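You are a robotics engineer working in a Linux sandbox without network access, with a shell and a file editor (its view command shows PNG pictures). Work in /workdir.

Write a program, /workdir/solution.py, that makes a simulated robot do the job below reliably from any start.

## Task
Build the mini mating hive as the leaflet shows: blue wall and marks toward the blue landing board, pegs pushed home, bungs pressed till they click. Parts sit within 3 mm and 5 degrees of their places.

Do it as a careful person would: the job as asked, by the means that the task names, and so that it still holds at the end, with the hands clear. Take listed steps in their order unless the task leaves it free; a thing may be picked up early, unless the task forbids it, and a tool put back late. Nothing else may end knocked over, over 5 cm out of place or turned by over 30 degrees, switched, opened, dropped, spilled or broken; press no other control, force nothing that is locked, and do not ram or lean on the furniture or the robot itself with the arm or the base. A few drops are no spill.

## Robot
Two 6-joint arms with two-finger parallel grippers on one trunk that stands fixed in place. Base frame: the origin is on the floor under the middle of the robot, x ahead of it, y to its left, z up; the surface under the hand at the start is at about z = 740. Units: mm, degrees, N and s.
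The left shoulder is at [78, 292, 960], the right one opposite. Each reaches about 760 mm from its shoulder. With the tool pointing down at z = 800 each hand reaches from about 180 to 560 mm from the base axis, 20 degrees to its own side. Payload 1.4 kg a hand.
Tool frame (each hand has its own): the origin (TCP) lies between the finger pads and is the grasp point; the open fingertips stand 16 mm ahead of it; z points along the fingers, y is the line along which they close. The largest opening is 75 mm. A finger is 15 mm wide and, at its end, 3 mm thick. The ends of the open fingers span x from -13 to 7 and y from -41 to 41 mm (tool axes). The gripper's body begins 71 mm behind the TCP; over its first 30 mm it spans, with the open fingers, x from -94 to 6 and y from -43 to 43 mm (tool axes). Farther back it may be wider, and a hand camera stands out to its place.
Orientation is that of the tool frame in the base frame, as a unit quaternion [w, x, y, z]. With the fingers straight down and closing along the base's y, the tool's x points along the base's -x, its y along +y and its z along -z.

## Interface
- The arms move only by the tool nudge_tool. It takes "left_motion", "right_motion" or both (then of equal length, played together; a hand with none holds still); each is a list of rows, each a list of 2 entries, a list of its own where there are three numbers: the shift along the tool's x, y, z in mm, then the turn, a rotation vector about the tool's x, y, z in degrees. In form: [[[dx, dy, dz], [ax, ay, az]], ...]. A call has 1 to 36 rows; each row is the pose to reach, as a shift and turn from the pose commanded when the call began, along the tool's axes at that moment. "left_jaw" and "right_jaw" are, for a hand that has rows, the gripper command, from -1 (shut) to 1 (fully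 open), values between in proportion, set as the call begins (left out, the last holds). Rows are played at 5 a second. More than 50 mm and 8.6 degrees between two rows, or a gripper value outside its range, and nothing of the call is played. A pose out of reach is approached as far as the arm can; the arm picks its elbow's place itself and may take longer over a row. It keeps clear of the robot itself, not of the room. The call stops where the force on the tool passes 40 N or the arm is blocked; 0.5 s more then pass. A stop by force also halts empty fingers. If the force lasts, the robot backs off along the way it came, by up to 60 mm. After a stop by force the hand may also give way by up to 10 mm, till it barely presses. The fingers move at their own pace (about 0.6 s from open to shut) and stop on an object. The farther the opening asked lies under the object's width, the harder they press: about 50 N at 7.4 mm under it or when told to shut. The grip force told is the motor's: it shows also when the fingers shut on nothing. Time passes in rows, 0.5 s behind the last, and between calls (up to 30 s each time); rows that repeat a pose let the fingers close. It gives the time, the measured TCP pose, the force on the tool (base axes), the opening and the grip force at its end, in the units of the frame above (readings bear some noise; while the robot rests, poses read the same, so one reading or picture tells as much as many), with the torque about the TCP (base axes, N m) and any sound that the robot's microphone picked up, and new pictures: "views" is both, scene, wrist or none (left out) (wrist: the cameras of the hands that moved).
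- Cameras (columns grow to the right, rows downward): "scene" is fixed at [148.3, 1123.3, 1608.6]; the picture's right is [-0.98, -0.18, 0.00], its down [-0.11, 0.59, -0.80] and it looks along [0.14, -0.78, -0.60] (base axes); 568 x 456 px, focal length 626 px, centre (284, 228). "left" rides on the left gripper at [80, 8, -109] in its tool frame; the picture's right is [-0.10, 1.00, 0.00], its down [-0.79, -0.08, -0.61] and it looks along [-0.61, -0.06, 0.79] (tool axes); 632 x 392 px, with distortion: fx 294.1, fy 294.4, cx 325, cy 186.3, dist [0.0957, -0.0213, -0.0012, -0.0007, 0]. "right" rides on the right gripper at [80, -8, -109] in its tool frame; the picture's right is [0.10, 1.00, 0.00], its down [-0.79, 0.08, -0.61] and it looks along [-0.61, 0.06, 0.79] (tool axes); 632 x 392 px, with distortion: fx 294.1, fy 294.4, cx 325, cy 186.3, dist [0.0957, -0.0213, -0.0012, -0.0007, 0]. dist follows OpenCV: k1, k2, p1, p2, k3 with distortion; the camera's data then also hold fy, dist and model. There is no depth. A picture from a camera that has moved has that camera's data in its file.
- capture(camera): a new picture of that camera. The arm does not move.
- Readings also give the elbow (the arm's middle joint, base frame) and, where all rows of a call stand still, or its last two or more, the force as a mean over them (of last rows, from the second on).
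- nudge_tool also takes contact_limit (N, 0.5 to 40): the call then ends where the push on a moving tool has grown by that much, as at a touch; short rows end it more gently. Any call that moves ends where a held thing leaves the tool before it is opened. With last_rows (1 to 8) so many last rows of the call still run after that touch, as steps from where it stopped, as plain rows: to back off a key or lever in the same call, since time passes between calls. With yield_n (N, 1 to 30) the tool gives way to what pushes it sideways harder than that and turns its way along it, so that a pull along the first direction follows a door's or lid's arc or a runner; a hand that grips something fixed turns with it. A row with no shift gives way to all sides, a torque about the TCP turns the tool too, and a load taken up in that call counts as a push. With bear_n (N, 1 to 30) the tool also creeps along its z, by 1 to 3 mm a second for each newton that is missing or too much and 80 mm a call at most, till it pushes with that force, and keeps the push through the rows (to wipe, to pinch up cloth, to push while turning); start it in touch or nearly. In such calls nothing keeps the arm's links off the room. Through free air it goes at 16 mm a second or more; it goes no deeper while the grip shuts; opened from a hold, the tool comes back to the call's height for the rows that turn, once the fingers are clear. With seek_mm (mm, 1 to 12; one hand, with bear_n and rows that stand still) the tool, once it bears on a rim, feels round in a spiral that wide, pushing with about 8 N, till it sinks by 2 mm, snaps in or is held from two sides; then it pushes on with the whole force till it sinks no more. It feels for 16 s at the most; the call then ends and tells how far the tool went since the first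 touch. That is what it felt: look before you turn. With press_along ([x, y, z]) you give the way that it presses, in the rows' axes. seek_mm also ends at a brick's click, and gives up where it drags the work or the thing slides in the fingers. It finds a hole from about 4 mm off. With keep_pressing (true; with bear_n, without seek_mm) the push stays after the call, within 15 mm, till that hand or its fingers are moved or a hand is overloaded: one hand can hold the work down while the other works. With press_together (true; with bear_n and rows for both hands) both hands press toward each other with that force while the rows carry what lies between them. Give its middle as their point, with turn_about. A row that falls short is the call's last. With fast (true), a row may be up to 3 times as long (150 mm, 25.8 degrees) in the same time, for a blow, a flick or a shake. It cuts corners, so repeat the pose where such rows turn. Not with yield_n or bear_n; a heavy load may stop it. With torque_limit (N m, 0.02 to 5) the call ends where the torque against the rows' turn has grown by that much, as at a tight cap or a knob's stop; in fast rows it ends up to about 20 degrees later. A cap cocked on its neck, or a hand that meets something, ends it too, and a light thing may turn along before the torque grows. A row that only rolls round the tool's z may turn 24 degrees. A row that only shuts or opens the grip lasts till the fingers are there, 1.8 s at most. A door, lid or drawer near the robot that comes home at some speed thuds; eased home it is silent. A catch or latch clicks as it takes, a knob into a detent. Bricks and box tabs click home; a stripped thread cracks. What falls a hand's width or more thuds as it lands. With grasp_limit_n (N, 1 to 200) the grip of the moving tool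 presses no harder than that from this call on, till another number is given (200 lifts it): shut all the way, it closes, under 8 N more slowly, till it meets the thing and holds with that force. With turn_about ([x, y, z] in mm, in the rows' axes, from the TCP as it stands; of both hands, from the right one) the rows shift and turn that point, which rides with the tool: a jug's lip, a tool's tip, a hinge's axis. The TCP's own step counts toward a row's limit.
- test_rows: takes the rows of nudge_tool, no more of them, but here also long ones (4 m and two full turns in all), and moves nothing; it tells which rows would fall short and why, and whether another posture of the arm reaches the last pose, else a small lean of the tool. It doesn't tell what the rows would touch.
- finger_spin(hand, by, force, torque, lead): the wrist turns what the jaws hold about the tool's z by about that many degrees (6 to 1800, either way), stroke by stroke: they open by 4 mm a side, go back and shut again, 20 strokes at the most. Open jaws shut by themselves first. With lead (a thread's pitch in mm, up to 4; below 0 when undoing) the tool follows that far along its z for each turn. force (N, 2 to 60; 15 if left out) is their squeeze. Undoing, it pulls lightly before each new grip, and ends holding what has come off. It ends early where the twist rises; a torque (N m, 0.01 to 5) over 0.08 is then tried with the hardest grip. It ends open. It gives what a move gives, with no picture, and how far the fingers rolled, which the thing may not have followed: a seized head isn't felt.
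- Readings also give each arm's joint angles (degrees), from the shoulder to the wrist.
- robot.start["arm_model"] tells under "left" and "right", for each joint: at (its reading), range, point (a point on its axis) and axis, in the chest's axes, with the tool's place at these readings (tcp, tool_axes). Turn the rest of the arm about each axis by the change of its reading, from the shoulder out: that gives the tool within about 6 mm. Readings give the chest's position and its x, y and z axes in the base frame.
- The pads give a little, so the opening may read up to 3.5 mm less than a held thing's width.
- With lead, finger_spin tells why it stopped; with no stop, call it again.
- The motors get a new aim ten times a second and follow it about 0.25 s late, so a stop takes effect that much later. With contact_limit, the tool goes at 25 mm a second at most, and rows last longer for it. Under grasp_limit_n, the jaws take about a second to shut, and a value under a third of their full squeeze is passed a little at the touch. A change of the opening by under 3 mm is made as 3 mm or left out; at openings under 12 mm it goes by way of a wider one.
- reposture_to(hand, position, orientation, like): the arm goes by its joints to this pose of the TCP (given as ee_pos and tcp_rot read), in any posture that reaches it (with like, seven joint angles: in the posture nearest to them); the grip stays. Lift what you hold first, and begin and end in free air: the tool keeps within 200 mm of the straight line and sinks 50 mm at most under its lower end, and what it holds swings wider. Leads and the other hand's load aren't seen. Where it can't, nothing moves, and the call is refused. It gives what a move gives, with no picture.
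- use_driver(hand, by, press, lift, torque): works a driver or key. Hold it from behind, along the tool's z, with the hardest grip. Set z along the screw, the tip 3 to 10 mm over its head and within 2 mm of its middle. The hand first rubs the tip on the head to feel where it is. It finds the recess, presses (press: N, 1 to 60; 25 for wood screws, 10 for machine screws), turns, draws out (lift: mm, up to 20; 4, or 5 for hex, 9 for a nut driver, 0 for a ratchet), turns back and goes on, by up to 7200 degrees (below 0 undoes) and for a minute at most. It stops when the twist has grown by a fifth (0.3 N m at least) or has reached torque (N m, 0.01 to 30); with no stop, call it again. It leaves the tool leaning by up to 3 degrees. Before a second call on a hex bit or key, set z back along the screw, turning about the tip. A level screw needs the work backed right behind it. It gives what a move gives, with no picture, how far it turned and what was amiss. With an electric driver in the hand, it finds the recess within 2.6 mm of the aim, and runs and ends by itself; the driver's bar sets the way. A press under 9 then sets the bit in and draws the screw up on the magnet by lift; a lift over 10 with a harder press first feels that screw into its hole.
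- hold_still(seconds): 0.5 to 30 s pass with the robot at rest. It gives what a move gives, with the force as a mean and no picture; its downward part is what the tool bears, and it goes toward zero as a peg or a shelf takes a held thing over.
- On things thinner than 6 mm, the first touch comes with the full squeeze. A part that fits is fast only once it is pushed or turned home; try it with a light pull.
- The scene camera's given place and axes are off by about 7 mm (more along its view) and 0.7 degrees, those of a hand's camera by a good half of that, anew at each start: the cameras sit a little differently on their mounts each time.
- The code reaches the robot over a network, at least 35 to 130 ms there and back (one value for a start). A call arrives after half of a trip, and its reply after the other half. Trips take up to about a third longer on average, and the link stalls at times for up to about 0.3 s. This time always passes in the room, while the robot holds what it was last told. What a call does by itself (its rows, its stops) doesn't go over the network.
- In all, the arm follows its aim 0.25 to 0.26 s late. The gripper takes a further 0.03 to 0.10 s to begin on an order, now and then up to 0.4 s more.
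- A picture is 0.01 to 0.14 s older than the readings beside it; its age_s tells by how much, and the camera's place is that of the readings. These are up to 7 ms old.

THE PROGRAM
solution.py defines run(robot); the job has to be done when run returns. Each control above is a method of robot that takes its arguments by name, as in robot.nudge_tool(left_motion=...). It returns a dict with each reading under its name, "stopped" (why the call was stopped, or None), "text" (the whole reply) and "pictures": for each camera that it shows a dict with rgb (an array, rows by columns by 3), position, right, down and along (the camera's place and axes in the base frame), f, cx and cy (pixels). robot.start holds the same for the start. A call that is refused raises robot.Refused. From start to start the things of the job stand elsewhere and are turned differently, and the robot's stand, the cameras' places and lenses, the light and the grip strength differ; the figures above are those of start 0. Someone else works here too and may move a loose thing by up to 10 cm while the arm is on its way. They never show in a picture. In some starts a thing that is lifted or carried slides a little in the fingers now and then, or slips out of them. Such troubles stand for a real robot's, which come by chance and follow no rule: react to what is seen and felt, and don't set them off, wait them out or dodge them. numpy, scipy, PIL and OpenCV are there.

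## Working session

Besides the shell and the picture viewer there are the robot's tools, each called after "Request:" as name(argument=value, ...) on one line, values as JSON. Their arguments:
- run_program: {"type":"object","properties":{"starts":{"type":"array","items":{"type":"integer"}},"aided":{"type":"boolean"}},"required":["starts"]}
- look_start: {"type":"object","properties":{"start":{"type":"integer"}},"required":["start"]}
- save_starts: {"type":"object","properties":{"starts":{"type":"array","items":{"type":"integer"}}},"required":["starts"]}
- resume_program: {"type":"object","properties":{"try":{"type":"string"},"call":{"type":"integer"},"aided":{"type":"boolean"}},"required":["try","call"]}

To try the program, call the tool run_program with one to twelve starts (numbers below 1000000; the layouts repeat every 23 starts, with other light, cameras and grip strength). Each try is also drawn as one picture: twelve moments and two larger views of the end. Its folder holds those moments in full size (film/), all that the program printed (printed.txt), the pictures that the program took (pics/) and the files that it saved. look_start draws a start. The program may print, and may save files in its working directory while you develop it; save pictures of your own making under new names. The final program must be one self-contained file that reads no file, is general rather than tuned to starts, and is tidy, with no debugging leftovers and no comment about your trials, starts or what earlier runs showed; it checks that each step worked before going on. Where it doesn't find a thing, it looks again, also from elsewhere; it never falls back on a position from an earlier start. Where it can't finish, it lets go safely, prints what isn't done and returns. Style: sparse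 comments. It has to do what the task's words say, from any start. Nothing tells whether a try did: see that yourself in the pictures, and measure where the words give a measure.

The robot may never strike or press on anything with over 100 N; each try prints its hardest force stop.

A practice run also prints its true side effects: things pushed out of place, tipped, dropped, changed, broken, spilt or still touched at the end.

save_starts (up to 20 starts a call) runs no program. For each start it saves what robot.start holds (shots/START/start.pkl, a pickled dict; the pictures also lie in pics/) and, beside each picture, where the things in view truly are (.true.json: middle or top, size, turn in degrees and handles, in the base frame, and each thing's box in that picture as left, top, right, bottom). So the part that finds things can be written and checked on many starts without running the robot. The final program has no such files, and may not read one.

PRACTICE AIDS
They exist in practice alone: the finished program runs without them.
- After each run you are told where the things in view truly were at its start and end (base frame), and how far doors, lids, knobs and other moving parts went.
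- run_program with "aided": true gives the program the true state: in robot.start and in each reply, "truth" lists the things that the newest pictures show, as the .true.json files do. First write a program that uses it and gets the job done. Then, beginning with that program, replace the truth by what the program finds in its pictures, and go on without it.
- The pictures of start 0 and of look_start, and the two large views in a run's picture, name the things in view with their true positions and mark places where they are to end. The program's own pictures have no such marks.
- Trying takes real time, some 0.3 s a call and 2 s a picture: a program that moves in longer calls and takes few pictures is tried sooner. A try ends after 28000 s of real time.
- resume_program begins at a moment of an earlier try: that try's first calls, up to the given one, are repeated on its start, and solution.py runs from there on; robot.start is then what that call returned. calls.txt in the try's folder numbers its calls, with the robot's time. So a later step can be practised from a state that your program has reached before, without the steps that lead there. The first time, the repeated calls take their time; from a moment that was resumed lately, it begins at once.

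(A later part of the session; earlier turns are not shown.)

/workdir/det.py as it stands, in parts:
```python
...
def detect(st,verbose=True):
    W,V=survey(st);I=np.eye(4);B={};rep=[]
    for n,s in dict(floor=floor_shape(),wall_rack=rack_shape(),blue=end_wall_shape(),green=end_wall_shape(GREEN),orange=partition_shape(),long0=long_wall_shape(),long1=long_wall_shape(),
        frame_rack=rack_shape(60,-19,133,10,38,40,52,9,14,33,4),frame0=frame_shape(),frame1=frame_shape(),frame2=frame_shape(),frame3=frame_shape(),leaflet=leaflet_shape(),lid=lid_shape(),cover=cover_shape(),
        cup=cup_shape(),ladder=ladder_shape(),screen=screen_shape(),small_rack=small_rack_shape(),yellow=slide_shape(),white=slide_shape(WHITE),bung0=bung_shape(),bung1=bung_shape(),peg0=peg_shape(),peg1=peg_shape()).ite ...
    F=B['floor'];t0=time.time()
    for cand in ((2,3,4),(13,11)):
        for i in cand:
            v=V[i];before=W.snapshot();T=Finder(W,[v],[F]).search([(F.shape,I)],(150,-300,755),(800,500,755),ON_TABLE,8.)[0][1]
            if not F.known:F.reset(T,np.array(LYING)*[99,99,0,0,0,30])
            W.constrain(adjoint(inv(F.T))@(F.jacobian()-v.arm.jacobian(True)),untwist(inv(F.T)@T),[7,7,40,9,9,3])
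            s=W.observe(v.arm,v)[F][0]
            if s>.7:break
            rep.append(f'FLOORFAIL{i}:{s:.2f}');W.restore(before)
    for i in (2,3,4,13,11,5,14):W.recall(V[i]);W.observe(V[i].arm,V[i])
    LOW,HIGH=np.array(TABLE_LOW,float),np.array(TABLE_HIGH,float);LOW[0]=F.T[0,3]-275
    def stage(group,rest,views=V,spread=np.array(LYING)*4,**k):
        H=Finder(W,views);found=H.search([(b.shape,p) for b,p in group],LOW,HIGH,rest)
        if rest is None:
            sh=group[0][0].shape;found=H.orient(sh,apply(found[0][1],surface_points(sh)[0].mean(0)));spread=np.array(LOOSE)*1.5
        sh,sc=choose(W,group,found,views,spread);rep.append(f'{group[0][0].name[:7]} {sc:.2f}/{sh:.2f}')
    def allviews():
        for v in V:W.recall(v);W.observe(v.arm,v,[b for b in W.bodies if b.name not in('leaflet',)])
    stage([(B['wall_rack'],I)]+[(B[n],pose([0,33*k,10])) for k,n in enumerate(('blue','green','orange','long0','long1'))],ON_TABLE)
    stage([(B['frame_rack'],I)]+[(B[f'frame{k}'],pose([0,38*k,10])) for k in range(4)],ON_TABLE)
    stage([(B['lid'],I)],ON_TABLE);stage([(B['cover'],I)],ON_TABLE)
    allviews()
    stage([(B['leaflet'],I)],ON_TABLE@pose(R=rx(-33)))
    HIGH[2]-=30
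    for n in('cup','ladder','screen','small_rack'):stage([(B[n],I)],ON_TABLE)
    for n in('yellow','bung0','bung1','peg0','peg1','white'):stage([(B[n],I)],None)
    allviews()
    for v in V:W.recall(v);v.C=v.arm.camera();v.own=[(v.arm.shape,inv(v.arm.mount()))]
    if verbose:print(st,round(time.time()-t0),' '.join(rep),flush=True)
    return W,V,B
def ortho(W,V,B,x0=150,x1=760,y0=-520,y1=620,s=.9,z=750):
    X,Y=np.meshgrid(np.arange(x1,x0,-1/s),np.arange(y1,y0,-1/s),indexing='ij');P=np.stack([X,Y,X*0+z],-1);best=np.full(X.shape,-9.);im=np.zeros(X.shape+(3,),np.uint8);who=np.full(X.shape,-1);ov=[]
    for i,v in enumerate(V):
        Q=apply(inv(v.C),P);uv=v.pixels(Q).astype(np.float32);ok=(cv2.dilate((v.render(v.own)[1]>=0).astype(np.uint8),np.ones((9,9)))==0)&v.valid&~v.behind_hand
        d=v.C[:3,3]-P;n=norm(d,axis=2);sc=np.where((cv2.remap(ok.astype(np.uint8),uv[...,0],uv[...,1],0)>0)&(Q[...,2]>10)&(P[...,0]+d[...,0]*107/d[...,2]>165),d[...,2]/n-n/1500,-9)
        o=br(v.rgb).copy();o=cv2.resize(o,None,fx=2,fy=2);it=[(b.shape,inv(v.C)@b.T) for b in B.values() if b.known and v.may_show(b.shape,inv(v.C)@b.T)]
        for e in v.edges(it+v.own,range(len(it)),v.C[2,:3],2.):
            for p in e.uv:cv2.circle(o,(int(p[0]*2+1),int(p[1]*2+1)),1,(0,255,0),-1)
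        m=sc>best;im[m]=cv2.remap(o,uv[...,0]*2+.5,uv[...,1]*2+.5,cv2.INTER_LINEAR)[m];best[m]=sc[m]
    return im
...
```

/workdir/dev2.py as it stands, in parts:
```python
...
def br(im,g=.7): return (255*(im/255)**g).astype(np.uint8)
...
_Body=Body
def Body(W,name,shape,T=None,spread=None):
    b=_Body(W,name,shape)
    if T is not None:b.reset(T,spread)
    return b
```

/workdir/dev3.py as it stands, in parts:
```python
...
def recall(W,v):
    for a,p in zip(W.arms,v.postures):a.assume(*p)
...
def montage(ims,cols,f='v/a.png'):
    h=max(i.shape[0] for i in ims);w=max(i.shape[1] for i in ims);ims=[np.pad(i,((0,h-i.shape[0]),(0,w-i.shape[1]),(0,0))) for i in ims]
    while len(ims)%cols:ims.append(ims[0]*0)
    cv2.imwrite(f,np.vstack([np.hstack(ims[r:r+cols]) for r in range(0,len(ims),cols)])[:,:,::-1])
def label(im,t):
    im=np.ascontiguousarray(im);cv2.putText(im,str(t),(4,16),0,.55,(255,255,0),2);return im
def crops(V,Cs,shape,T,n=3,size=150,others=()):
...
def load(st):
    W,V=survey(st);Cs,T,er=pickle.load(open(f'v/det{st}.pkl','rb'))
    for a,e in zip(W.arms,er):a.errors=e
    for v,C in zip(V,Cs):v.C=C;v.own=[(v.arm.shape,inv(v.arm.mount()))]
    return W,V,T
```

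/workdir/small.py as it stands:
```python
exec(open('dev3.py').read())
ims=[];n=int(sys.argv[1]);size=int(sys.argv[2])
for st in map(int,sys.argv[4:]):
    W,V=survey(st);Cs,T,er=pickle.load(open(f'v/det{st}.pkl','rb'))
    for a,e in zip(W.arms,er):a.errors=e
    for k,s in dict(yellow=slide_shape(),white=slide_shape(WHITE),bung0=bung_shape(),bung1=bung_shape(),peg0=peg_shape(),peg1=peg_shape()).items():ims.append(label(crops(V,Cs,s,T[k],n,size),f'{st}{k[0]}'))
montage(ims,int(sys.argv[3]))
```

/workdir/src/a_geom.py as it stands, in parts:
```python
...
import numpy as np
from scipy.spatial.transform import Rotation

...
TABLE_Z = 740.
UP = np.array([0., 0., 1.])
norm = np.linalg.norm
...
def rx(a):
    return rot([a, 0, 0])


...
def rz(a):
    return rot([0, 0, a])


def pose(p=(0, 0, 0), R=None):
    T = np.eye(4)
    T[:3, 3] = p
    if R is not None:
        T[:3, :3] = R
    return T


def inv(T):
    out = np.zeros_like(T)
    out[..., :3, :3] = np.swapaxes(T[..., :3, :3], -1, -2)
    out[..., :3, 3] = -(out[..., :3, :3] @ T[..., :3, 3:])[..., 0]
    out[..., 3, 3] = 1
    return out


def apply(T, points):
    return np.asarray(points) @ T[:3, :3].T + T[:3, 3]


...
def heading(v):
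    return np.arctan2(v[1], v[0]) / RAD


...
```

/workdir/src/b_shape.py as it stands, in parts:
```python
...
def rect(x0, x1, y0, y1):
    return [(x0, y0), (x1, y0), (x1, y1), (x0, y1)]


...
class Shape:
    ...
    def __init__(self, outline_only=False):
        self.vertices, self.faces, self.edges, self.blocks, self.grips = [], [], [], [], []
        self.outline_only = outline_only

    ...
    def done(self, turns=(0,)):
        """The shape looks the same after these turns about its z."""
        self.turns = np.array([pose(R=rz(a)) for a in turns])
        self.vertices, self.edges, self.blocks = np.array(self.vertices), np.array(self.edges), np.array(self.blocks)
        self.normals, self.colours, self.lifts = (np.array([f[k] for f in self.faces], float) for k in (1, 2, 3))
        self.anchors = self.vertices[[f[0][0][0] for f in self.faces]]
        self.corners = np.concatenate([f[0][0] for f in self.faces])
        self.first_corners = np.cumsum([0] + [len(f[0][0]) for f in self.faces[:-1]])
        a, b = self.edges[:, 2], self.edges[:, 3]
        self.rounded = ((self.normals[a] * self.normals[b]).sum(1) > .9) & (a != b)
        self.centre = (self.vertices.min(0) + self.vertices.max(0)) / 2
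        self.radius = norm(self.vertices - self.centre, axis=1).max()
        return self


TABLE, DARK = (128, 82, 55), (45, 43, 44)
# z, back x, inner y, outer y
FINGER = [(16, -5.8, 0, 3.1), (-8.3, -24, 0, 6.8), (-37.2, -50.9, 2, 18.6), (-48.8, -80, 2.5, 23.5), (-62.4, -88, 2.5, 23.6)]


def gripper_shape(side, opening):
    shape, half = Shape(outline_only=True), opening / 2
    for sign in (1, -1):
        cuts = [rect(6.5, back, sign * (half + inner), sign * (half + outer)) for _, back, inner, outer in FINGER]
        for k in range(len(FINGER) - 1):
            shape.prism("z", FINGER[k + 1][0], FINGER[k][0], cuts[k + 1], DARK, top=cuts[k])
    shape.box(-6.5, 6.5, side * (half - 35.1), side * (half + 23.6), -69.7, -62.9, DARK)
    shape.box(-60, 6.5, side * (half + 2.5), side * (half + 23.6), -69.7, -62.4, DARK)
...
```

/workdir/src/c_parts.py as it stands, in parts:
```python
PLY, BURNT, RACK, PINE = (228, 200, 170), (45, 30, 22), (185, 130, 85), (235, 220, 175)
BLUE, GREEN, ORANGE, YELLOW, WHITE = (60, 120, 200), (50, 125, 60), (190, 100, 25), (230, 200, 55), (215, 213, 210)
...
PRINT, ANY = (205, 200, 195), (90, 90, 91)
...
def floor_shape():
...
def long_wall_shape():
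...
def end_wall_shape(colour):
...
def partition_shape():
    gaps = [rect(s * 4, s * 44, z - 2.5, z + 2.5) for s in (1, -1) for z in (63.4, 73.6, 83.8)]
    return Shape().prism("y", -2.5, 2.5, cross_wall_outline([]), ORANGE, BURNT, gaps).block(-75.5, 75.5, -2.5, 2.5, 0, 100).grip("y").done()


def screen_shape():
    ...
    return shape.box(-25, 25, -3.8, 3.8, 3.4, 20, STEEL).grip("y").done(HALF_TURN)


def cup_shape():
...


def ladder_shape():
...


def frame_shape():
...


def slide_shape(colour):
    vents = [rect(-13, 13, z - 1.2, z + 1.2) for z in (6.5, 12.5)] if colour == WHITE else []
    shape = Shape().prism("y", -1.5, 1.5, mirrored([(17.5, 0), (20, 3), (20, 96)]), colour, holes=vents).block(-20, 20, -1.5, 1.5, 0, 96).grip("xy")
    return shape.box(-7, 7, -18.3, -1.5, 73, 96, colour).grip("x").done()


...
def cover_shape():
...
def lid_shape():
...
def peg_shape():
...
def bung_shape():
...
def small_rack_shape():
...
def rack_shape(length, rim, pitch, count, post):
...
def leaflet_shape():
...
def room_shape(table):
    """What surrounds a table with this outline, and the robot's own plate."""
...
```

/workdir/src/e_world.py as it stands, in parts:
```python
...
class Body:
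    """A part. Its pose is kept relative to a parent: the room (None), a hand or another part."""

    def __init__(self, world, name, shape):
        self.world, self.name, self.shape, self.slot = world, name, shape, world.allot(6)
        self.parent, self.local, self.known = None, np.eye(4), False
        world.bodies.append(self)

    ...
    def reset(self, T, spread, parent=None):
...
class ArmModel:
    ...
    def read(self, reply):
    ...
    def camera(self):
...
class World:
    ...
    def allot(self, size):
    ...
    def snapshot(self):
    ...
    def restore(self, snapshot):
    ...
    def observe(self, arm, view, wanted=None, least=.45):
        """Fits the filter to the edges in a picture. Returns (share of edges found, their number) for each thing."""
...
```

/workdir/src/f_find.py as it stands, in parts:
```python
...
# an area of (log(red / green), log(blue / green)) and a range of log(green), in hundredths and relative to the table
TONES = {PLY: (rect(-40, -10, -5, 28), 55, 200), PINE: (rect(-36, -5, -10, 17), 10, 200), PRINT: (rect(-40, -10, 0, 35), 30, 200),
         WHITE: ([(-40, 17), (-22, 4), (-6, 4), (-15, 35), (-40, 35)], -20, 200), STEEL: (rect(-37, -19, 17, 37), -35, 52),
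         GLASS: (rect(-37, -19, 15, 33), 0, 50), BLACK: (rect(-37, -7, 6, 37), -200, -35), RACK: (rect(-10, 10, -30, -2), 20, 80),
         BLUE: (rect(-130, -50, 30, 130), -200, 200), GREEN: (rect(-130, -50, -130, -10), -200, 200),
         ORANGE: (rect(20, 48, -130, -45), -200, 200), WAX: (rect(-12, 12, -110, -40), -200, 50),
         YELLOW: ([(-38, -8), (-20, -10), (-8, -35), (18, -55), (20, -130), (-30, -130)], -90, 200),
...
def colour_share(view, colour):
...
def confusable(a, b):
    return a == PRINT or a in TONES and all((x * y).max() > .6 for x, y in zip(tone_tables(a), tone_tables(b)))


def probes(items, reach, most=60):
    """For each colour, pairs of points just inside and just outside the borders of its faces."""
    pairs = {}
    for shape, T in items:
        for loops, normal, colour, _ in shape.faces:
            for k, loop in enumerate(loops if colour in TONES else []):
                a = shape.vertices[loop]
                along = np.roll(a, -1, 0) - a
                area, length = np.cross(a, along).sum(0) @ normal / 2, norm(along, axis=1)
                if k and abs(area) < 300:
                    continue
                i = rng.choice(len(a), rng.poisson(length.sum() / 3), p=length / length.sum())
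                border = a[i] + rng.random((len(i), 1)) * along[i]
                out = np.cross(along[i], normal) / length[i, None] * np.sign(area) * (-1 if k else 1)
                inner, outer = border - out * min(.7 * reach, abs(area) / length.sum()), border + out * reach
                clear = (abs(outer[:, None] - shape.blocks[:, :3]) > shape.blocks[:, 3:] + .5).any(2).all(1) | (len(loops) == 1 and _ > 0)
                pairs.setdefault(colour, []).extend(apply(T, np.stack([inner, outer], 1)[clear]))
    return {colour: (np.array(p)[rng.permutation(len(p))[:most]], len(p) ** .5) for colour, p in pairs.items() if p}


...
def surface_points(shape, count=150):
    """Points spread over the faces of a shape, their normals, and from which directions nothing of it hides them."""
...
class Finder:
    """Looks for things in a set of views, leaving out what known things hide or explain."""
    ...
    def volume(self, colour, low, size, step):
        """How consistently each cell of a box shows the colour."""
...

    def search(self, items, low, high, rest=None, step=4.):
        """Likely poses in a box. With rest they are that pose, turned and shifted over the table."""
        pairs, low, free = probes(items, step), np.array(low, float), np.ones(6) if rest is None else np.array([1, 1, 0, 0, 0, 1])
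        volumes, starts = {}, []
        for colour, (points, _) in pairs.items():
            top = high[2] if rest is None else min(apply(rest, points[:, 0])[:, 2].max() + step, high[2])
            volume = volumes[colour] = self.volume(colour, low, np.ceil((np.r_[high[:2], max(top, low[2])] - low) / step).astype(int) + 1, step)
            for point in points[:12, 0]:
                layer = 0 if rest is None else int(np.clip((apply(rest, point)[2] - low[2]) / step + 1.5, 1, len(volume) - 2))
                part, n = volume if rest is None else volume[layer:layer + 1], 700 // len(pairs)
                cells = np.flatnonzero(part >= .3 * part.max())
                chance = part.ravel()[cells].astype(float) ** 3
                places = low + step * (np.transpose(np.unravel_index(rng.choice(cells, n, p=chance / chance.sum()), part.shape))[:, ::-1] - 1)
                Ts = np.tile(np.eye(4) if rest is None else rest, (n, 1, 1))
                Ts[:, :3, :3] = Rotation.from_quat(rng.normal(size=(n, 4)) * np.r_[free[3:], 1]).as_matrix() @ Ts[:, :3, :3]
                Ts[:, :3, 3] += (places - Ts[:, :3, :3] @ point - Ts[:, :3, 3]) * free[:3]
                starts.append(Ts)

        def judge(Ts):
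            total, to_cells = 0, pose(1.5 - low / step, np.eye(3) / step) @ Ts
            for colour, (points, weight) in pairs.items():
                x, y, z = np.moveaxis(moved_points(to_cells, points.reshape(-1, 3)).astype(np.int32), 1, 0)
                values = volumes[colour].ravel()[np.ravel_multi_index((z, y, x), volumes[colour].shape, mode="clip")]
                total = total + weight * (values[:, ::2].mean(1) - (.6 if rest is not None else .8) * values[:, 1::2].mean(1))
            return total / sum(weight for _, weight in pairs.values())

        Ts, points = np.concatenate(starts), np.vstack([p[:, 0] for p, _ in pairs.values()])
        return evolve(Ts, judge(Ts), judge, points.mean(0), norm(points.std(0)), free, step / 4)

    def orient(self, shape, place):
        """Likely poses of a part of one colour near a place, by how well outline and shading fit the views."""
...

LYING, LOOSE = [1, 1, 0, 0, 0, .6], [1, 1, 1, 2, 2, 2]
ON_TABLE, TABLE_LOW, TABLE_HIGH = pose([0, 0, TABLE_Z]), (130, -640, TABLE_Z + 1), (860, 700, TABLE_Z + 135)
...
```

View /workdir/v/a.png

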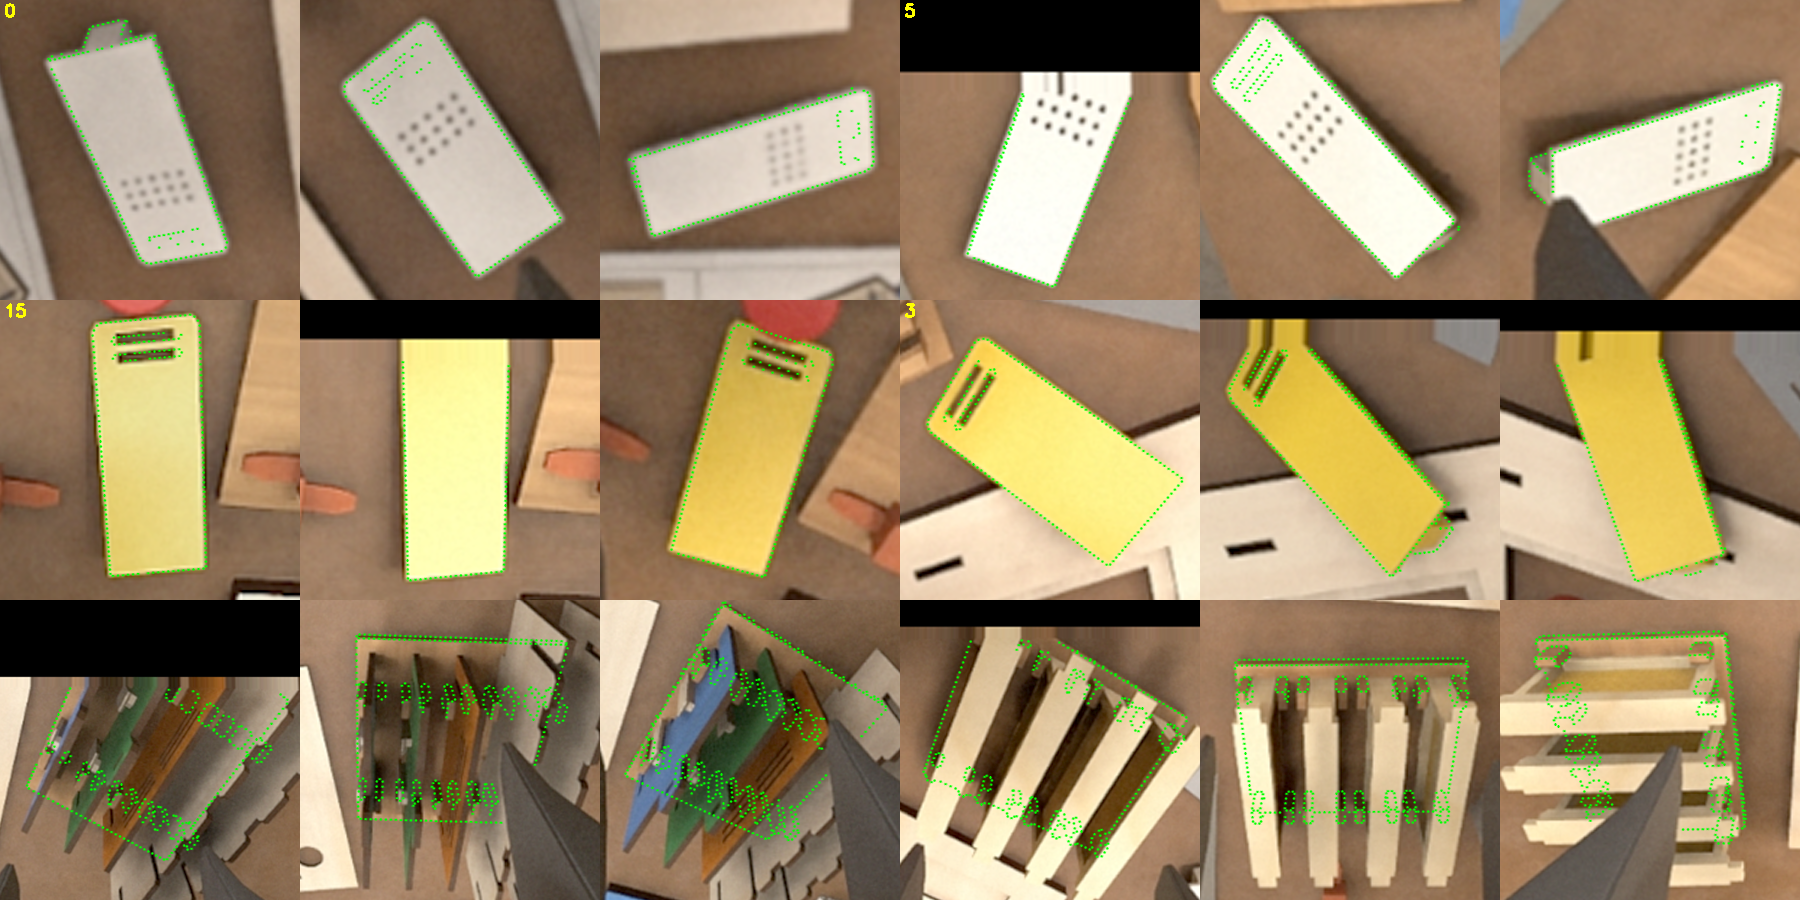

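```bash
cd /workdir && python3 - <<'EOF'
s=open('src/c_parts.py').read()
s=s.replace("[rect(-13, 13, z - 1.2, z + 1.2) for z in (6.5, 12.5)] if colour == WHITE else []","[rect(-11, 11, z - 1.5, z + 1.5) for z in (6.5, 12.5)] if colour == YELLOW else []")
open('src/c_parts.py','w').write(s)
s=open('src/a_geom.py').read()
s=s.replace("from scipy.spatial.transform import Rotation","from scipy.sparse.csgraph import dijkstra\nfrom scipy.spatial import ConvexHull\nfrom scipy.spatial.transform import Rotation")
open('src/a_geom.py','w').write(s)
s=open('src/b_shape.py').read()
s=s.replace('''        self.radius = norm(self.vertices - self.centre, axis=1).max()
        return self
''','''        self.radius = norm(self.vertices - self.centre, axis=1).max()
        self.weight_centre = np.average(self.blocks[:, :3], 0, self.blocks[:, 3:].prod(1))
        return self

    @functools.cached_property
    def rests(self):
        """Poses in which it lies on the table, each with the angle at which it would tip, steadiest first."""
        hull, found = ConvexHull(self.vertices), []
        for down, offset in zip(hull.equations[:, :3], hull.equations[:, 3]):
            if all(T[2, :3] @ down > -.995 for T, _ in found):
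                R = Rotation.align_vectors([-UP], [down])[0].as_matrix()
                foot = (self.vertices[self.vertices @ down + offset > -.3] - self.weight_centre) @ R.T
                margin = cv2.pointPolygonTest(cv2.convexHull(foot[:, :2].astype(np.float32)), (0, 0), True)
                found.append((pose((TABLE_Z - offset) * UP - R @ self.weight_centre * [1, 1, 0], R), heading([-foot[0, 2], margin])))
        return sorted([rest for rest in found if rest[1] > 5], key=lambda rest: -rest[1])
''')
open('src/b_shape.py','w').write(s)
s=open('src/f_find.py').read()
s=s.replace("TONES = {PLY:","TONES = {TABLE: (rect(-9, 9, -9, 9), -50, 25), PLY:")
s=s.replace("return a == PRINT or a in TONES","return a in (PRINT, ANY) or a in TONES")
s=s.replace("def search(self, items, low, high, rest=None, step=4.):","def search(self, items, low, high, rest=None, step=4., avoid=()):")
s=s.replace("""            for point in points[:12, 0]:
""","""            for place in avoid:
                volume[tuple(slice(max(i - 5, 0), max(i + 8, 0)) for i in ((place - low) / step).astype(int)[::-1])] *= .1
            for point in points[:12, 0]:
""")
s=s[:s.index("LYING, LOOSE =")]+'''    def table_outline(self):
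        low, step = np.array([0, -900, TABLE_Z]), 8.
        shown = self.volume(TABLE, low, np.array([140, 225, 1]), step)[1, 1:-1, 1:-1] > .45
        cells = cv2.findNonZero(cv2.morphologyEx(shown.astype(np.uint8), cv2.MORPH_OPEN, np.ones((4, 4))))
        return cv2.approxPolyDP(cv2.convexHull(cells), 1, True)[:, 0] * step + low[:2]


LYING, LOOSE = np.array([1, 1, 0, 0, 0, .6]), np.array([1, 1, 1, 2, 2, 2])
ON_TABLE = pose([0, 0, TABLE_Z])


def best_views(world, centre, views):
    ranked = []
    for view in views:
        world.recall(view)
        x, y, z = apply(inv(view.arm.camera()), centre)
        ranked.append(max(z, 1) * (1 + (x / z) ** 4 + 8 * (y / z) ** 4 + 4 * (y > 0) * (1 - min(abs(x / z), .8))) + 1e6 * (z < 40))
    return [views[k] for k in np.argsort(ranked)]


def agreement(world, bodies, views):
    """Fits these bodies to the views; gives the share of their edges that was found."""
    scores = []
    for view in views:
        world.recall(view)
        scores += world.observe(view.arm, view, bodies, .3).values()
    return sum(share * n for share, n in scores) / (sum(n for _, n in scores) + 5)


def distinct(found, shape, most=4):
    kept = []
    for score, T in found:
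        points = apply(T, shape.vertices[::max(len(shape.vertices) // 24, 1)])
        if score > .7 * found[0][0] and len(kept) < most and all(
                norm(points[:, None] - apply(other, shape.vertices), axis=2).min(1).max() > 4 + .05 * shape.radius for _, other in kept):
            kept.append((score, T))
    return kept


def trials(world, group, found, views, spread):
    """Tries poses of a group [(body, pose in the group)] against the edges; gives (merit, share of edges, state) for each."""
    results, before, first = [], world.snapshot(), group[0][0]
    for score, T in found:
        first.reset(T, spread)
        for body, place in group[1:]:
            body.reset(T @ place, [1, 1, .2, .5, .2, .5], first)
        share = agreement(world, [body for body, _ in group], best_views(world, apply(T, first.shape.centre), views)[:5])
        results.append((share + min(score, 1) / 2, share, world.snapshot()))
        world.restore(before)
    return results


def locate(world, body, views, low, high, usual=None, contents=(), likely=()):
    """Finds a part: at the likely poses, else resting in the usual way, else in any pose. Gives the share of its edges found."""
    group, shape, tried = [(body, np.eye(4)), *contents], body.shape, []
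    items = [(b.shape, T) for b, T in group]
    results = trials(world, group, [(1, T) for T in likely], views, LOOSE * 1.2)
    finder = Finder(world, views, [b for b, _ in group])
    for rest in ([] if usual is None else [usual]) + [None] * 3 * body.loose:
        if max((share for _, share, _ in results), default=0) > .62:
            break
        found = finder.search(items, low, high, rest, avoid=tried)
        if rest is None:
            tried.append(apply(found[0][1], shape.weight_centre))
        if rest is None and shape.radius < 60:
            found = finder.orient(shape, apply(found[0][1], surface_points(shape)[0].mean(0)))
        found = distinct(found, shape)
        if rest is not None and len(shape.turns) == 1 and found:
            found.append((found[0][0], found[0][1] @ pose(shape.centre) @ pose(R=rz(180)) @ pose(-shape.centre)))
        results += trials(world, group, found, views, LOOSE * 1.5 if rest is None else LYING * 4)
    _, share, state = max(results, key=lambda result: result[0], default=(0, 0, world.snapshot()))
    world.restore(state)
    return share
'''
open('src/f_find.py','w').write(s)
s=open('src/e_world.py').read()
s=s.replace('''    def __init__(self, world, name, shape):
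        self.world, self.name, self.shape, self.slot = world, name, shape, world.allot(6)
''','''    def __init__(self, world, name, shape, loose=True):
        self.world, self.name, self.shape, self.loose, self.slot = world, name, shape, loose, world.allot(6)
''')
open('src/e_world.py','w').write(s)
s=open('dev2.py').read()
s=s.replace('''def Body(W,name,shape,T=None,spread=None):
    b=_Body(W,name,shape)''','''def Body(W,name,shape,T=None,spread=None,loose=True):
    b=_Body(W,name,shape,loose)''')
open('dev2.py','w').write(s)
s=open('det.py').read()
a=s.index("    for n,s in dict(");b=s.index("    F=B['floor']")
s=s[:a]+"    for n,s in SHAPES().items():B[n]=Body(W,n,s,loose=not('rack' in n or n in('leaflet','room','floor')))\n    B['room'].reset(I,np.zeros(6))\n"+s[b:]
a=s.index("    LOW,HIGH=");b=s.index("    for v in V:W.recall(v);v.C")
s=s[:a]+'''    outline=Finder(W,V).table_outline();B['room'].shape=room_shape(outline);W.outline=outline
    LOW,HIGH=np.r_[np.maximum(outline.min(0),(100,-650)),741.],np.r_[np.minimum(outline.max(0),(860,720)),875.]
    def stage(n,usual,**k):
        t=time.time();sh=locate(W,B[n],V,LOW,HIGH,usual,**k);rep.append(f'{n[0]}{n[-1]} {sh*100:.0f}'+('*' if sh<.62 else ''))
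    def allviews():
        for v in V:W.recall(v);W.observe(v.arm,v,[b for b in W.bodies if b.name not in('leaflet','room')])
    stage('wall_rack',ON_TABLE,contents=[(B[n],pose([0,33.2*k,10])) for k,n in enumerate(('blue','green','orange','long0','long1'))])
    stage('frame_rack',ON_TABLE,contents=[(B[f'frame{k}'],pose([0,38*k,10])) for k in range(4)])
    stage('lid',ON_TABLE);stage('cover',ON_TABLE)
    allviews()
    stage('leaflet',ON_TABLE@pose(R=rx(-33)))
    HIGH[2]-=30
    for n in('cup','ladder','screen','small_rack'):stage(n,ON_TABLE)
    for n,y in(('yellow',-20),('white',26)):stage(n,None,likely=[B['small_rack'].T@pose([0,y,10],rz(a)) for a in(0,180)])
    for n in('bung0','bung1','peg0','peg1'):stage(n,None)
    allviews()
'''+s[b:]
s=s.replace("if b.known and v.may_show","if b.known and b.name!='room' and v.may_show")
open('det.py','w').write(s)
s=open('dev3.py').read()
s+='''def SHAPES():return dict(floor=floor_shape(),wall_rack=rack_shape(85,12.5,33.2,5,(38,52,4,10,43)),blue=end_wall_shape(BLUE),green=end_wall_shape(GREEN),orange=partition_shape(),long0=long_wall_shape(),long1=long_wall_shape(),
        frame_rack=rack_shape(60,19,38,4,(40,52,9,15,34)),frame0=frame_shape(),frame1=frame_shape(),frame2=frame_shape(),frame3=frame_shape(),leaflet=leaflet_shape(),lid=lid_shape(),cover=cover_shape(),
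        cup=cup_shape(),ladder=ladder_shape(),screen=screen_shape(),small_rack=small_rack_shape(),yellow=slide_shape(YELLOW),white=slide_shape(WHITE),bung0=bung_shape(),bung1=bung_shape(),peg0=peg_shape(),peg1=peg_shape(),room=room_shape(rect(-800,2400,-2400,2400)))
'''
open('dev3.py','w').write(s)
s=open('small.py').read().replace("slide_shape()","slide_shape(YELLOW)");open('small.py','w').write(s)
EOF
python3 - <<'EOF'
exec(open('dev3.py').read())
for k,s in SHAPES().items():
    if k[-1] not in '123' and 'ack' not in k:print(k,[(tuple(np.round(T[2,:3],1)),round(a)) for T,a in s.rests][:7])
EOF
(python3 det.py 0 1 2 3 4 5 6 7 8 9 10 11 > v/d1.txt 2>&1 & python3 det.py 12 13 14 15 16 17 18 19 20 21 22 > v/d2.txt 2>&1; wait); cat v/d1.txt v/d2.txt
```

```text
floor [((np.float64(0.0), np.float64(0.0), np.float64(1.0)), 85), ((np.float64(-0.0), np.float64(0.0), np.float64(-1.0)), 85)]
blue [((np.float64(-0.0), np.float64(-1.0), np.float64(0.0)), 85), ((np.float64(0.0), np.float64(1.0), np.float64(0.0)), 21)]
green [((np.float64(-0.0), np.float64(-1.0), np.float64(0.0)), 85), ((np.float64(0.0), np.float64(1.0), np.float64(0.0)), 21)]
orange [((np.float64(0.0), np.float64(1.0), np.float64(0.0)), 87), ((np.float64(-0.0), np.float64(-1.0), np.float64(0.0)), 87)]
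long0 [((np.float64(0.0), np.float64(1.0), np.float64(0.0)), 87), ((np.float64(-0.0), np.float64(-1.0), np.float64(0.0)), 87)]
frame0 [((np.float64(0.0), np.float64(1.0), np.float64(0.0)), 73), ((np.float64(-0.0), np.float64(-1.0), np.float64(0.0)), 73), ((np.float64(-0.0), np.float64(0.0), np.float64(-1.0)), 17), ((np.float64(0.0), np.float64(0.0), np.float64(1.0)), 10), ((np.float64(-1.0), np.float64(0.0), np.float64(0.2)), 7), ((np.float64(1.0), np.float64(0.0), np.float64(0.2)), 7)]
leaflet [((np.float64(-0.0), np.float64(-1.0), np.float64(0.0)), 100), ((np.float64(0.0), np.float64(1.0), np.float64(0.0)), 79)]
lid [((np.float64(0.0), np.float64(0.0), np.float64(1.0)), 87), ((np.float64(-0.0), np.float64(0.0), np.float64(-1.0)), 18)]
cover [((np.float64(0.0), np.float64(0.0), np.float64(1.0)), 86), ((np.float64(-0.0), np.float64(0.0), np.float64(-1.0)), 14)]
cup [((np.float64(0.0), np.float64(1.0), np.float64(0.0)), 65), ((np.float64(-0.0), np.float64(-1.0), np.float64(0.0)), 65), ((np.float64(-1.0), np.float64(0.0), np.float64(0.0)), 25), ((np.float64(1.0), np.float64(0.0), np.float64(0.0)), 25), ((np.float64(0.0), np.float64(0.0), np.float64(1.0)), 24), ((np.float64(-0.0), np.float64(0.0), np.float64(-1.0)), 20)]
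ladder [((np.float64(0.0), np.float64(1.0), np.float64(-0.1)), 74), ((np.float64(-0.0), np.float64(-1.0), np.float64(-0.1)), 74), ((np.float64(0.0), np.float64(0.0), np.float64(1.0)), 21)]
screen [((np.float64(0.0), np.float64(0.0), np.float64(1.0)), 84), ((np.float64(0.0), np.float64(0.5), np.float64(-0.9)), 15), ((np.float64(-0.0), np.float64(-0.5), np.float64(-0.9)), 15), ((np.float64(-0.0), np.float64(0.0), np.float64(-1.0)), 13)]
yellow [((np.float64(-0.0), np.float64(-1.0), np.float64(0.0)), 77), ((np.float64(0.0), np.float64(1.0), np.float64(0.2)), 38), ((np.float64(-0.8), np.float64(0.6), np.float64(0.0)), 13), ((np.float64(0.8), np.float64(0.6), np.float64(0.0)), 13), ((np.float64(-0.0), np.float64(0.0), np.float64(-1.0)), 7)]
white [((np.float64(-0.0), np.float64(-1.0), np.float64(0.0)), 77), ((np.float64(0.0), np.float64(1.0), np.float64(0.2)), 38), ((np.float64(-0.8), np.float64(0.6), np.float64(0.0)), 13), ((np.float64(0.8), np.float64(0.6), np.float64(0.0)), 13), ((np.float64(-0.0), np.float64(0.0), np.float64(-1.0)), 7)]
bung0 [((np.float64(-0.0), np.float64(0.0), np.float64(-1.0)), 59), ((np.float64(0.0), np.float64(0.0), np.float64(1.0)), 26), ((np.float64(1.0), np.float64(0.2), np.float64(0.0)), 9), ((np.float64(-0.2), np.float64(1.0), np.float64(0.0)), 9), ((np.float64(0.2), np.float64(-1.0), np.float64(0.0)), 9), ((np.float64(-1.0), np.float64(-0.2), np.float64(-0.0)), 9), ((np.float64(-1.0), np.float64(0.2), np.float64(-0.0)), 9)]
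peg0 [((np.float64(0.0), np.float64(0.0), np.float64(1.0)), 49), ((np.float64(1.0), np.float64(0.0), np.float64(0.0)), 38), ((np.float64(0.0), np.float64(1.0), np.float64(0.0)), 24), ((np.float64(-0.0), np.float64(-1.0), np.float64(0.0)), 24), ((np.float64(-0.0), np.float64(0.0), np.float64(-1.0)), 21), ((np.float64(-0.5), np.float64(0.0), np.float64(-0.9)), 10)]
room [((np.float64(0.0), np.float64(0.0), np.float64(1.0)), 94)]
0 34 wk 77 fk 76 ld 88 cr 91 lt 21* cp 65 lr 74 sn 87 sk 46* yw 67 we 31* b0 92 b1 56* p0 78 p1 26*
1 41 wk 80 fk 79 ld 89 cr 91 lt 54* cp 72 lr 76 sn 94 sk 16* yw 65 we 19* b0 38* b1 70 p0 39* p1 24*
2 26 wk 89 fk 82 ld 90 cr 91 lt 52* cp 73 lr 70 sn 95 sk 79 yw 87 we 84 b0 72 b1 82 p0 91 p1 37*
3 27 wk 77 fk 86 ld 90 cr 92 lt 51* cp 81 lr 80 sn 92 sk 81 yw 87 we 80 b0 86 b1 84 p0 74 p1 83
4 24 wk 84 fk 81 ld 88 cr 91 lt 51* cp 85 lr 83 sn 93 sk 63 yw 80 we 80 b0 67 b1 62* p0 84 p1 42*
5 27 wk 83 fk 77 ld 90 cr 91 lt 80 cp 62 lr 79 sn 95 sk 65 yw 15* we 90 b0 86 b1 63 p0 80 p1 87
6 30 wk 75 fk 77 ld 88 cr 92 lt 74 cp 70 lr 73 sn 86 sk 15* yw 59* we 23* b0 76 b1 68 p0 80 p1 81
7 27 wk 80 fk 79 ld 89 cr 90 lt 61* cp 62* lr 56* sn 91 sk 72 yw 79 we 79 b0 77 b1 79 p0 85 p1 43*
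8 29 wk 80 fk 78 ld 86 cr 92 lt 63 cp 77 lr 61* sn 92 sk 70 yw 81 we 79 b0 53* b1 49* p0 83 p1 63
9 37 wk 78 fk 75 ld 92 cr 91 lt 29* cp 76 lr 81 sn 96 sk 79 yw 64 we 40* b0 90 b1 79 p0 53* p1 42*
10 36 wk 77 fk 81 ld 94 cr 92 lt 65 cp 77 lr 79 sn 96 sk 21* yw 36* we 22* b0 85 b1 83 p0 15* p1 17*
11 31 wk 82 fk 76 ld 84 cr 90 lt 86 cp 87 lr 78 sn 92 sk 75 yw 81 we 44* b0 78 b1 54* p0 85 p1 46*
12 41 wk 83 fk 82 ld 89 cr 91 lt 24* cp 82 lr 72 sn 79 sk 11* yw 64 we 10* b0 42* b1 53* p0 79 p1 31*
13 38 wk 77 fk 75 ld 91 cr 91 lt 58* cp 75 lr 67 sn 66 sk 19* yw 58* we 68 b0 89 b1 87 p0 86 p1 25*
14 32 wk 77 fk 84 ld 89 cr 94 lt 52* cp 81 lr 83 sn 91 sk 82 yw 88 we 85 b0 83 b1 75 p0 45* p1 24*
15 27 wk 83 fk 84 ld 86 cr 88 lt 62 cp 71 lr 70 sn 87 sk 71 yw 93 we 50* b0 87 b1 73 p0 87 p1 64
16 23 wk 78 fk 81 ld 88 cr 91 lt 57* cp 79 lr 63 sn 63 sk 74 yw 88 we 80 b0 82 b1 85 p0 87 p1 72
17 29 wk 86 fk 79 ld 90 cr 91 lt 14* cp 68 lr 71 sn 92 sk 76 yw 81 we 42* b0 85 b1 73 p0 85 p1 38*
18 27 wk 76 fk 73 ld 91 cr 87 lt 67 cp 74 lr 76 sn 94 sk 24* yw 91 we 74 b0 91 b1 69 p0 75 p1 29*
19 30 wk 83 fk 81 ld 87 cr 90 lt 50* cp 75 lr 73 sn 94 sk 21* yw 90 we 45* b0 73 b1 73 p0 84 p1 77
20 24 wk 76 fk 80 ld 87 cr 91 lt 53* cp 73 lr 76 sn 92 sk 77 yw 92 we 80 b0 83 b1 72 p0 84 p1 82
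21 26 wk 86 fk 86 ld 91 cr 89 lt 16* cp 83 lr 86 sn 93 sk 48* yw 62 we 32* b0 79 b1 83 p0 80 p1 89
22 26 wk 79 fk 73 ld 93 cr 89 lt 56* cp 77 lr 69 sn 97 sk 59* yw 69 we 80 b0 77 b1 81 p0 77 p1 47*
```

```bash
cd /workdir && cat > g4.py <<'EOF'
exec(open('dev3.py').read())
ims=[]
for st in (1,6,12,19):
    W,V,T=load(st);S=SHAPES()
    for n in S:
        if n not in('small_rack','yellow','white','bung0','bung1','peg0','peg1'):b=Body(W,n,S[n],T[n],np.zeros(6))
    H=Finder(W,V);H.sights=[(v,inv(v.C),*s[2:]) for v,s in zip(V,H.sights)]
    low=np.array([120,-100,750.]);row=[]
    for c,z in((RACK,750),(RACK,765),(BRICK,755),(BRICK,768)):
        low[2]=z;vol=H.volume(c,low,np.array([130,200,1]),2.)[1].T[::-1,::-1];row.append(np.repeat((np.clip(vol,0,1)*255).astype(np.uint8)[...,None],3,2))
    v=V[3];ims.append(np.hstack([label(cv2.resize(np.vstack([np.hstack(row[:2]),np.hstack(row[2:])]),(602,392)),st),br(v.rgb),np.repeat((colour_share(v,RACK)*255).astype(np.uint8)[...,None],3,2)+(colour_share(v,BRICK)[...,None]*[255,0,0]).astype(np.uint8)]))
montage(ims,1)
EOF
rm -f v/a.png; python3 g4.py
```

```text
(no output)
```

View /workdir/v/a.png

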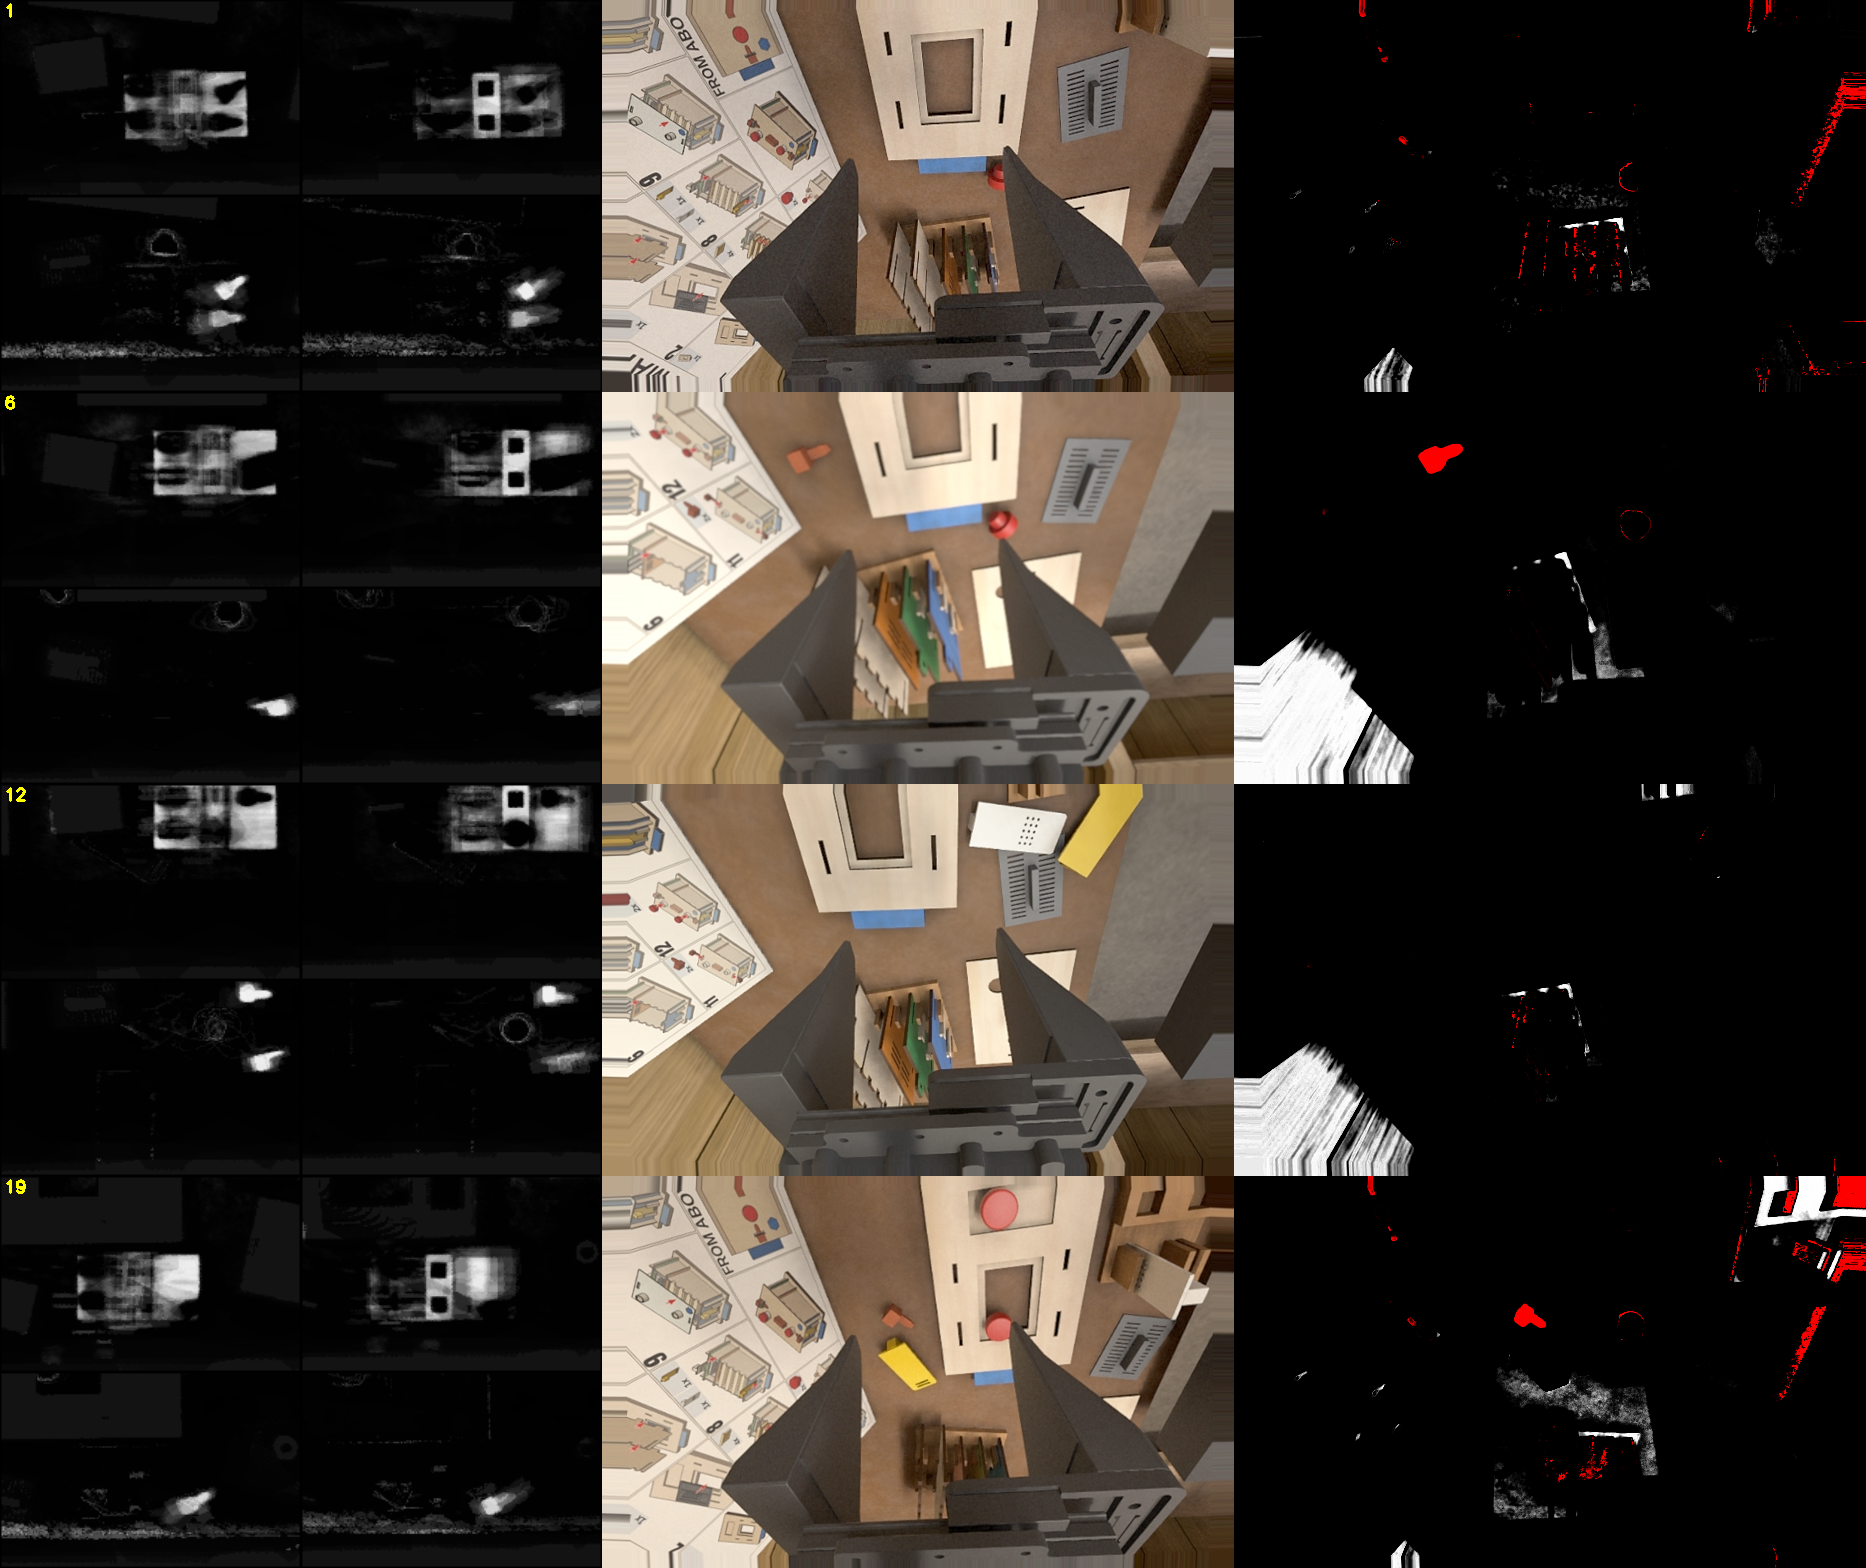

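```bash
cd /workdir && python3 - <<'EOF'
s=open('src/f_find.py').read()
s=s.replace("def probes(items, reach, most=60):","def probes(items, reach, up, most=80):")
s=s.replace("""        for loops, normal, colour, _ in shape.faces:
            for k, loop in enumerate(loops if colour in TONES else []):""","""        for loops, normal, colour, lift in shape.faces:
            shows = colour in TONES and up @ T[:3, :3] @ normal > (.5 if colour == RACK else -.5)
            for k, loop in enumerate(loops if shows else []):""").replace("| (len(loops) == 1 and _ > 0)","| (lift > 0)")
s=s.replace("pairs, low, free = probes(items, step), np.array(low, float), np.ones(6) if rest is None else np.array([1, 1, 0, 0, 0, 1])\n        volumes, starts = {}, []",
"up, free = (0 * UP, np.ones(6)) if rest is None else (rest[2, :3], np.array([1, 1, 0, 0, 0, 1]))\n        pairs, volumes, starts = probes(items, step, up), {}, []")
open('src/f_find.py','w').write(s)
s=open('det.py').read().replace("(150,-300,755),(800,500,755)","np.array([150,-300,755.]),(800,500,755)");open('det.py','w').write(s)
EOF
cat > g1.py <<'EOF'
exec(open('dev3.py').read())
ims=[];S=SHAPES()
for st,n in ((2,'peg1'),(4,'peg1'),(7,'peg1'),(14,'peg0'),(17,'peg1'),(22,'peg1'),(8,'bung0'),(8,'bung1'),(9,'white'),(11,'white'),(15,'white'),(17,'white'),(5,'yellow'),(9,'peg0')):
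    W,V,T=load(st);ims.append(label(crops(V,[v.C for v in V],S[n],T[n],4,200),f'{st} {n} {np.round(T[n][:3,3])}'))
montage(ims,2)
EOF
rm -f v/a.png; python3 g1.py
```

```text
(no output)
```

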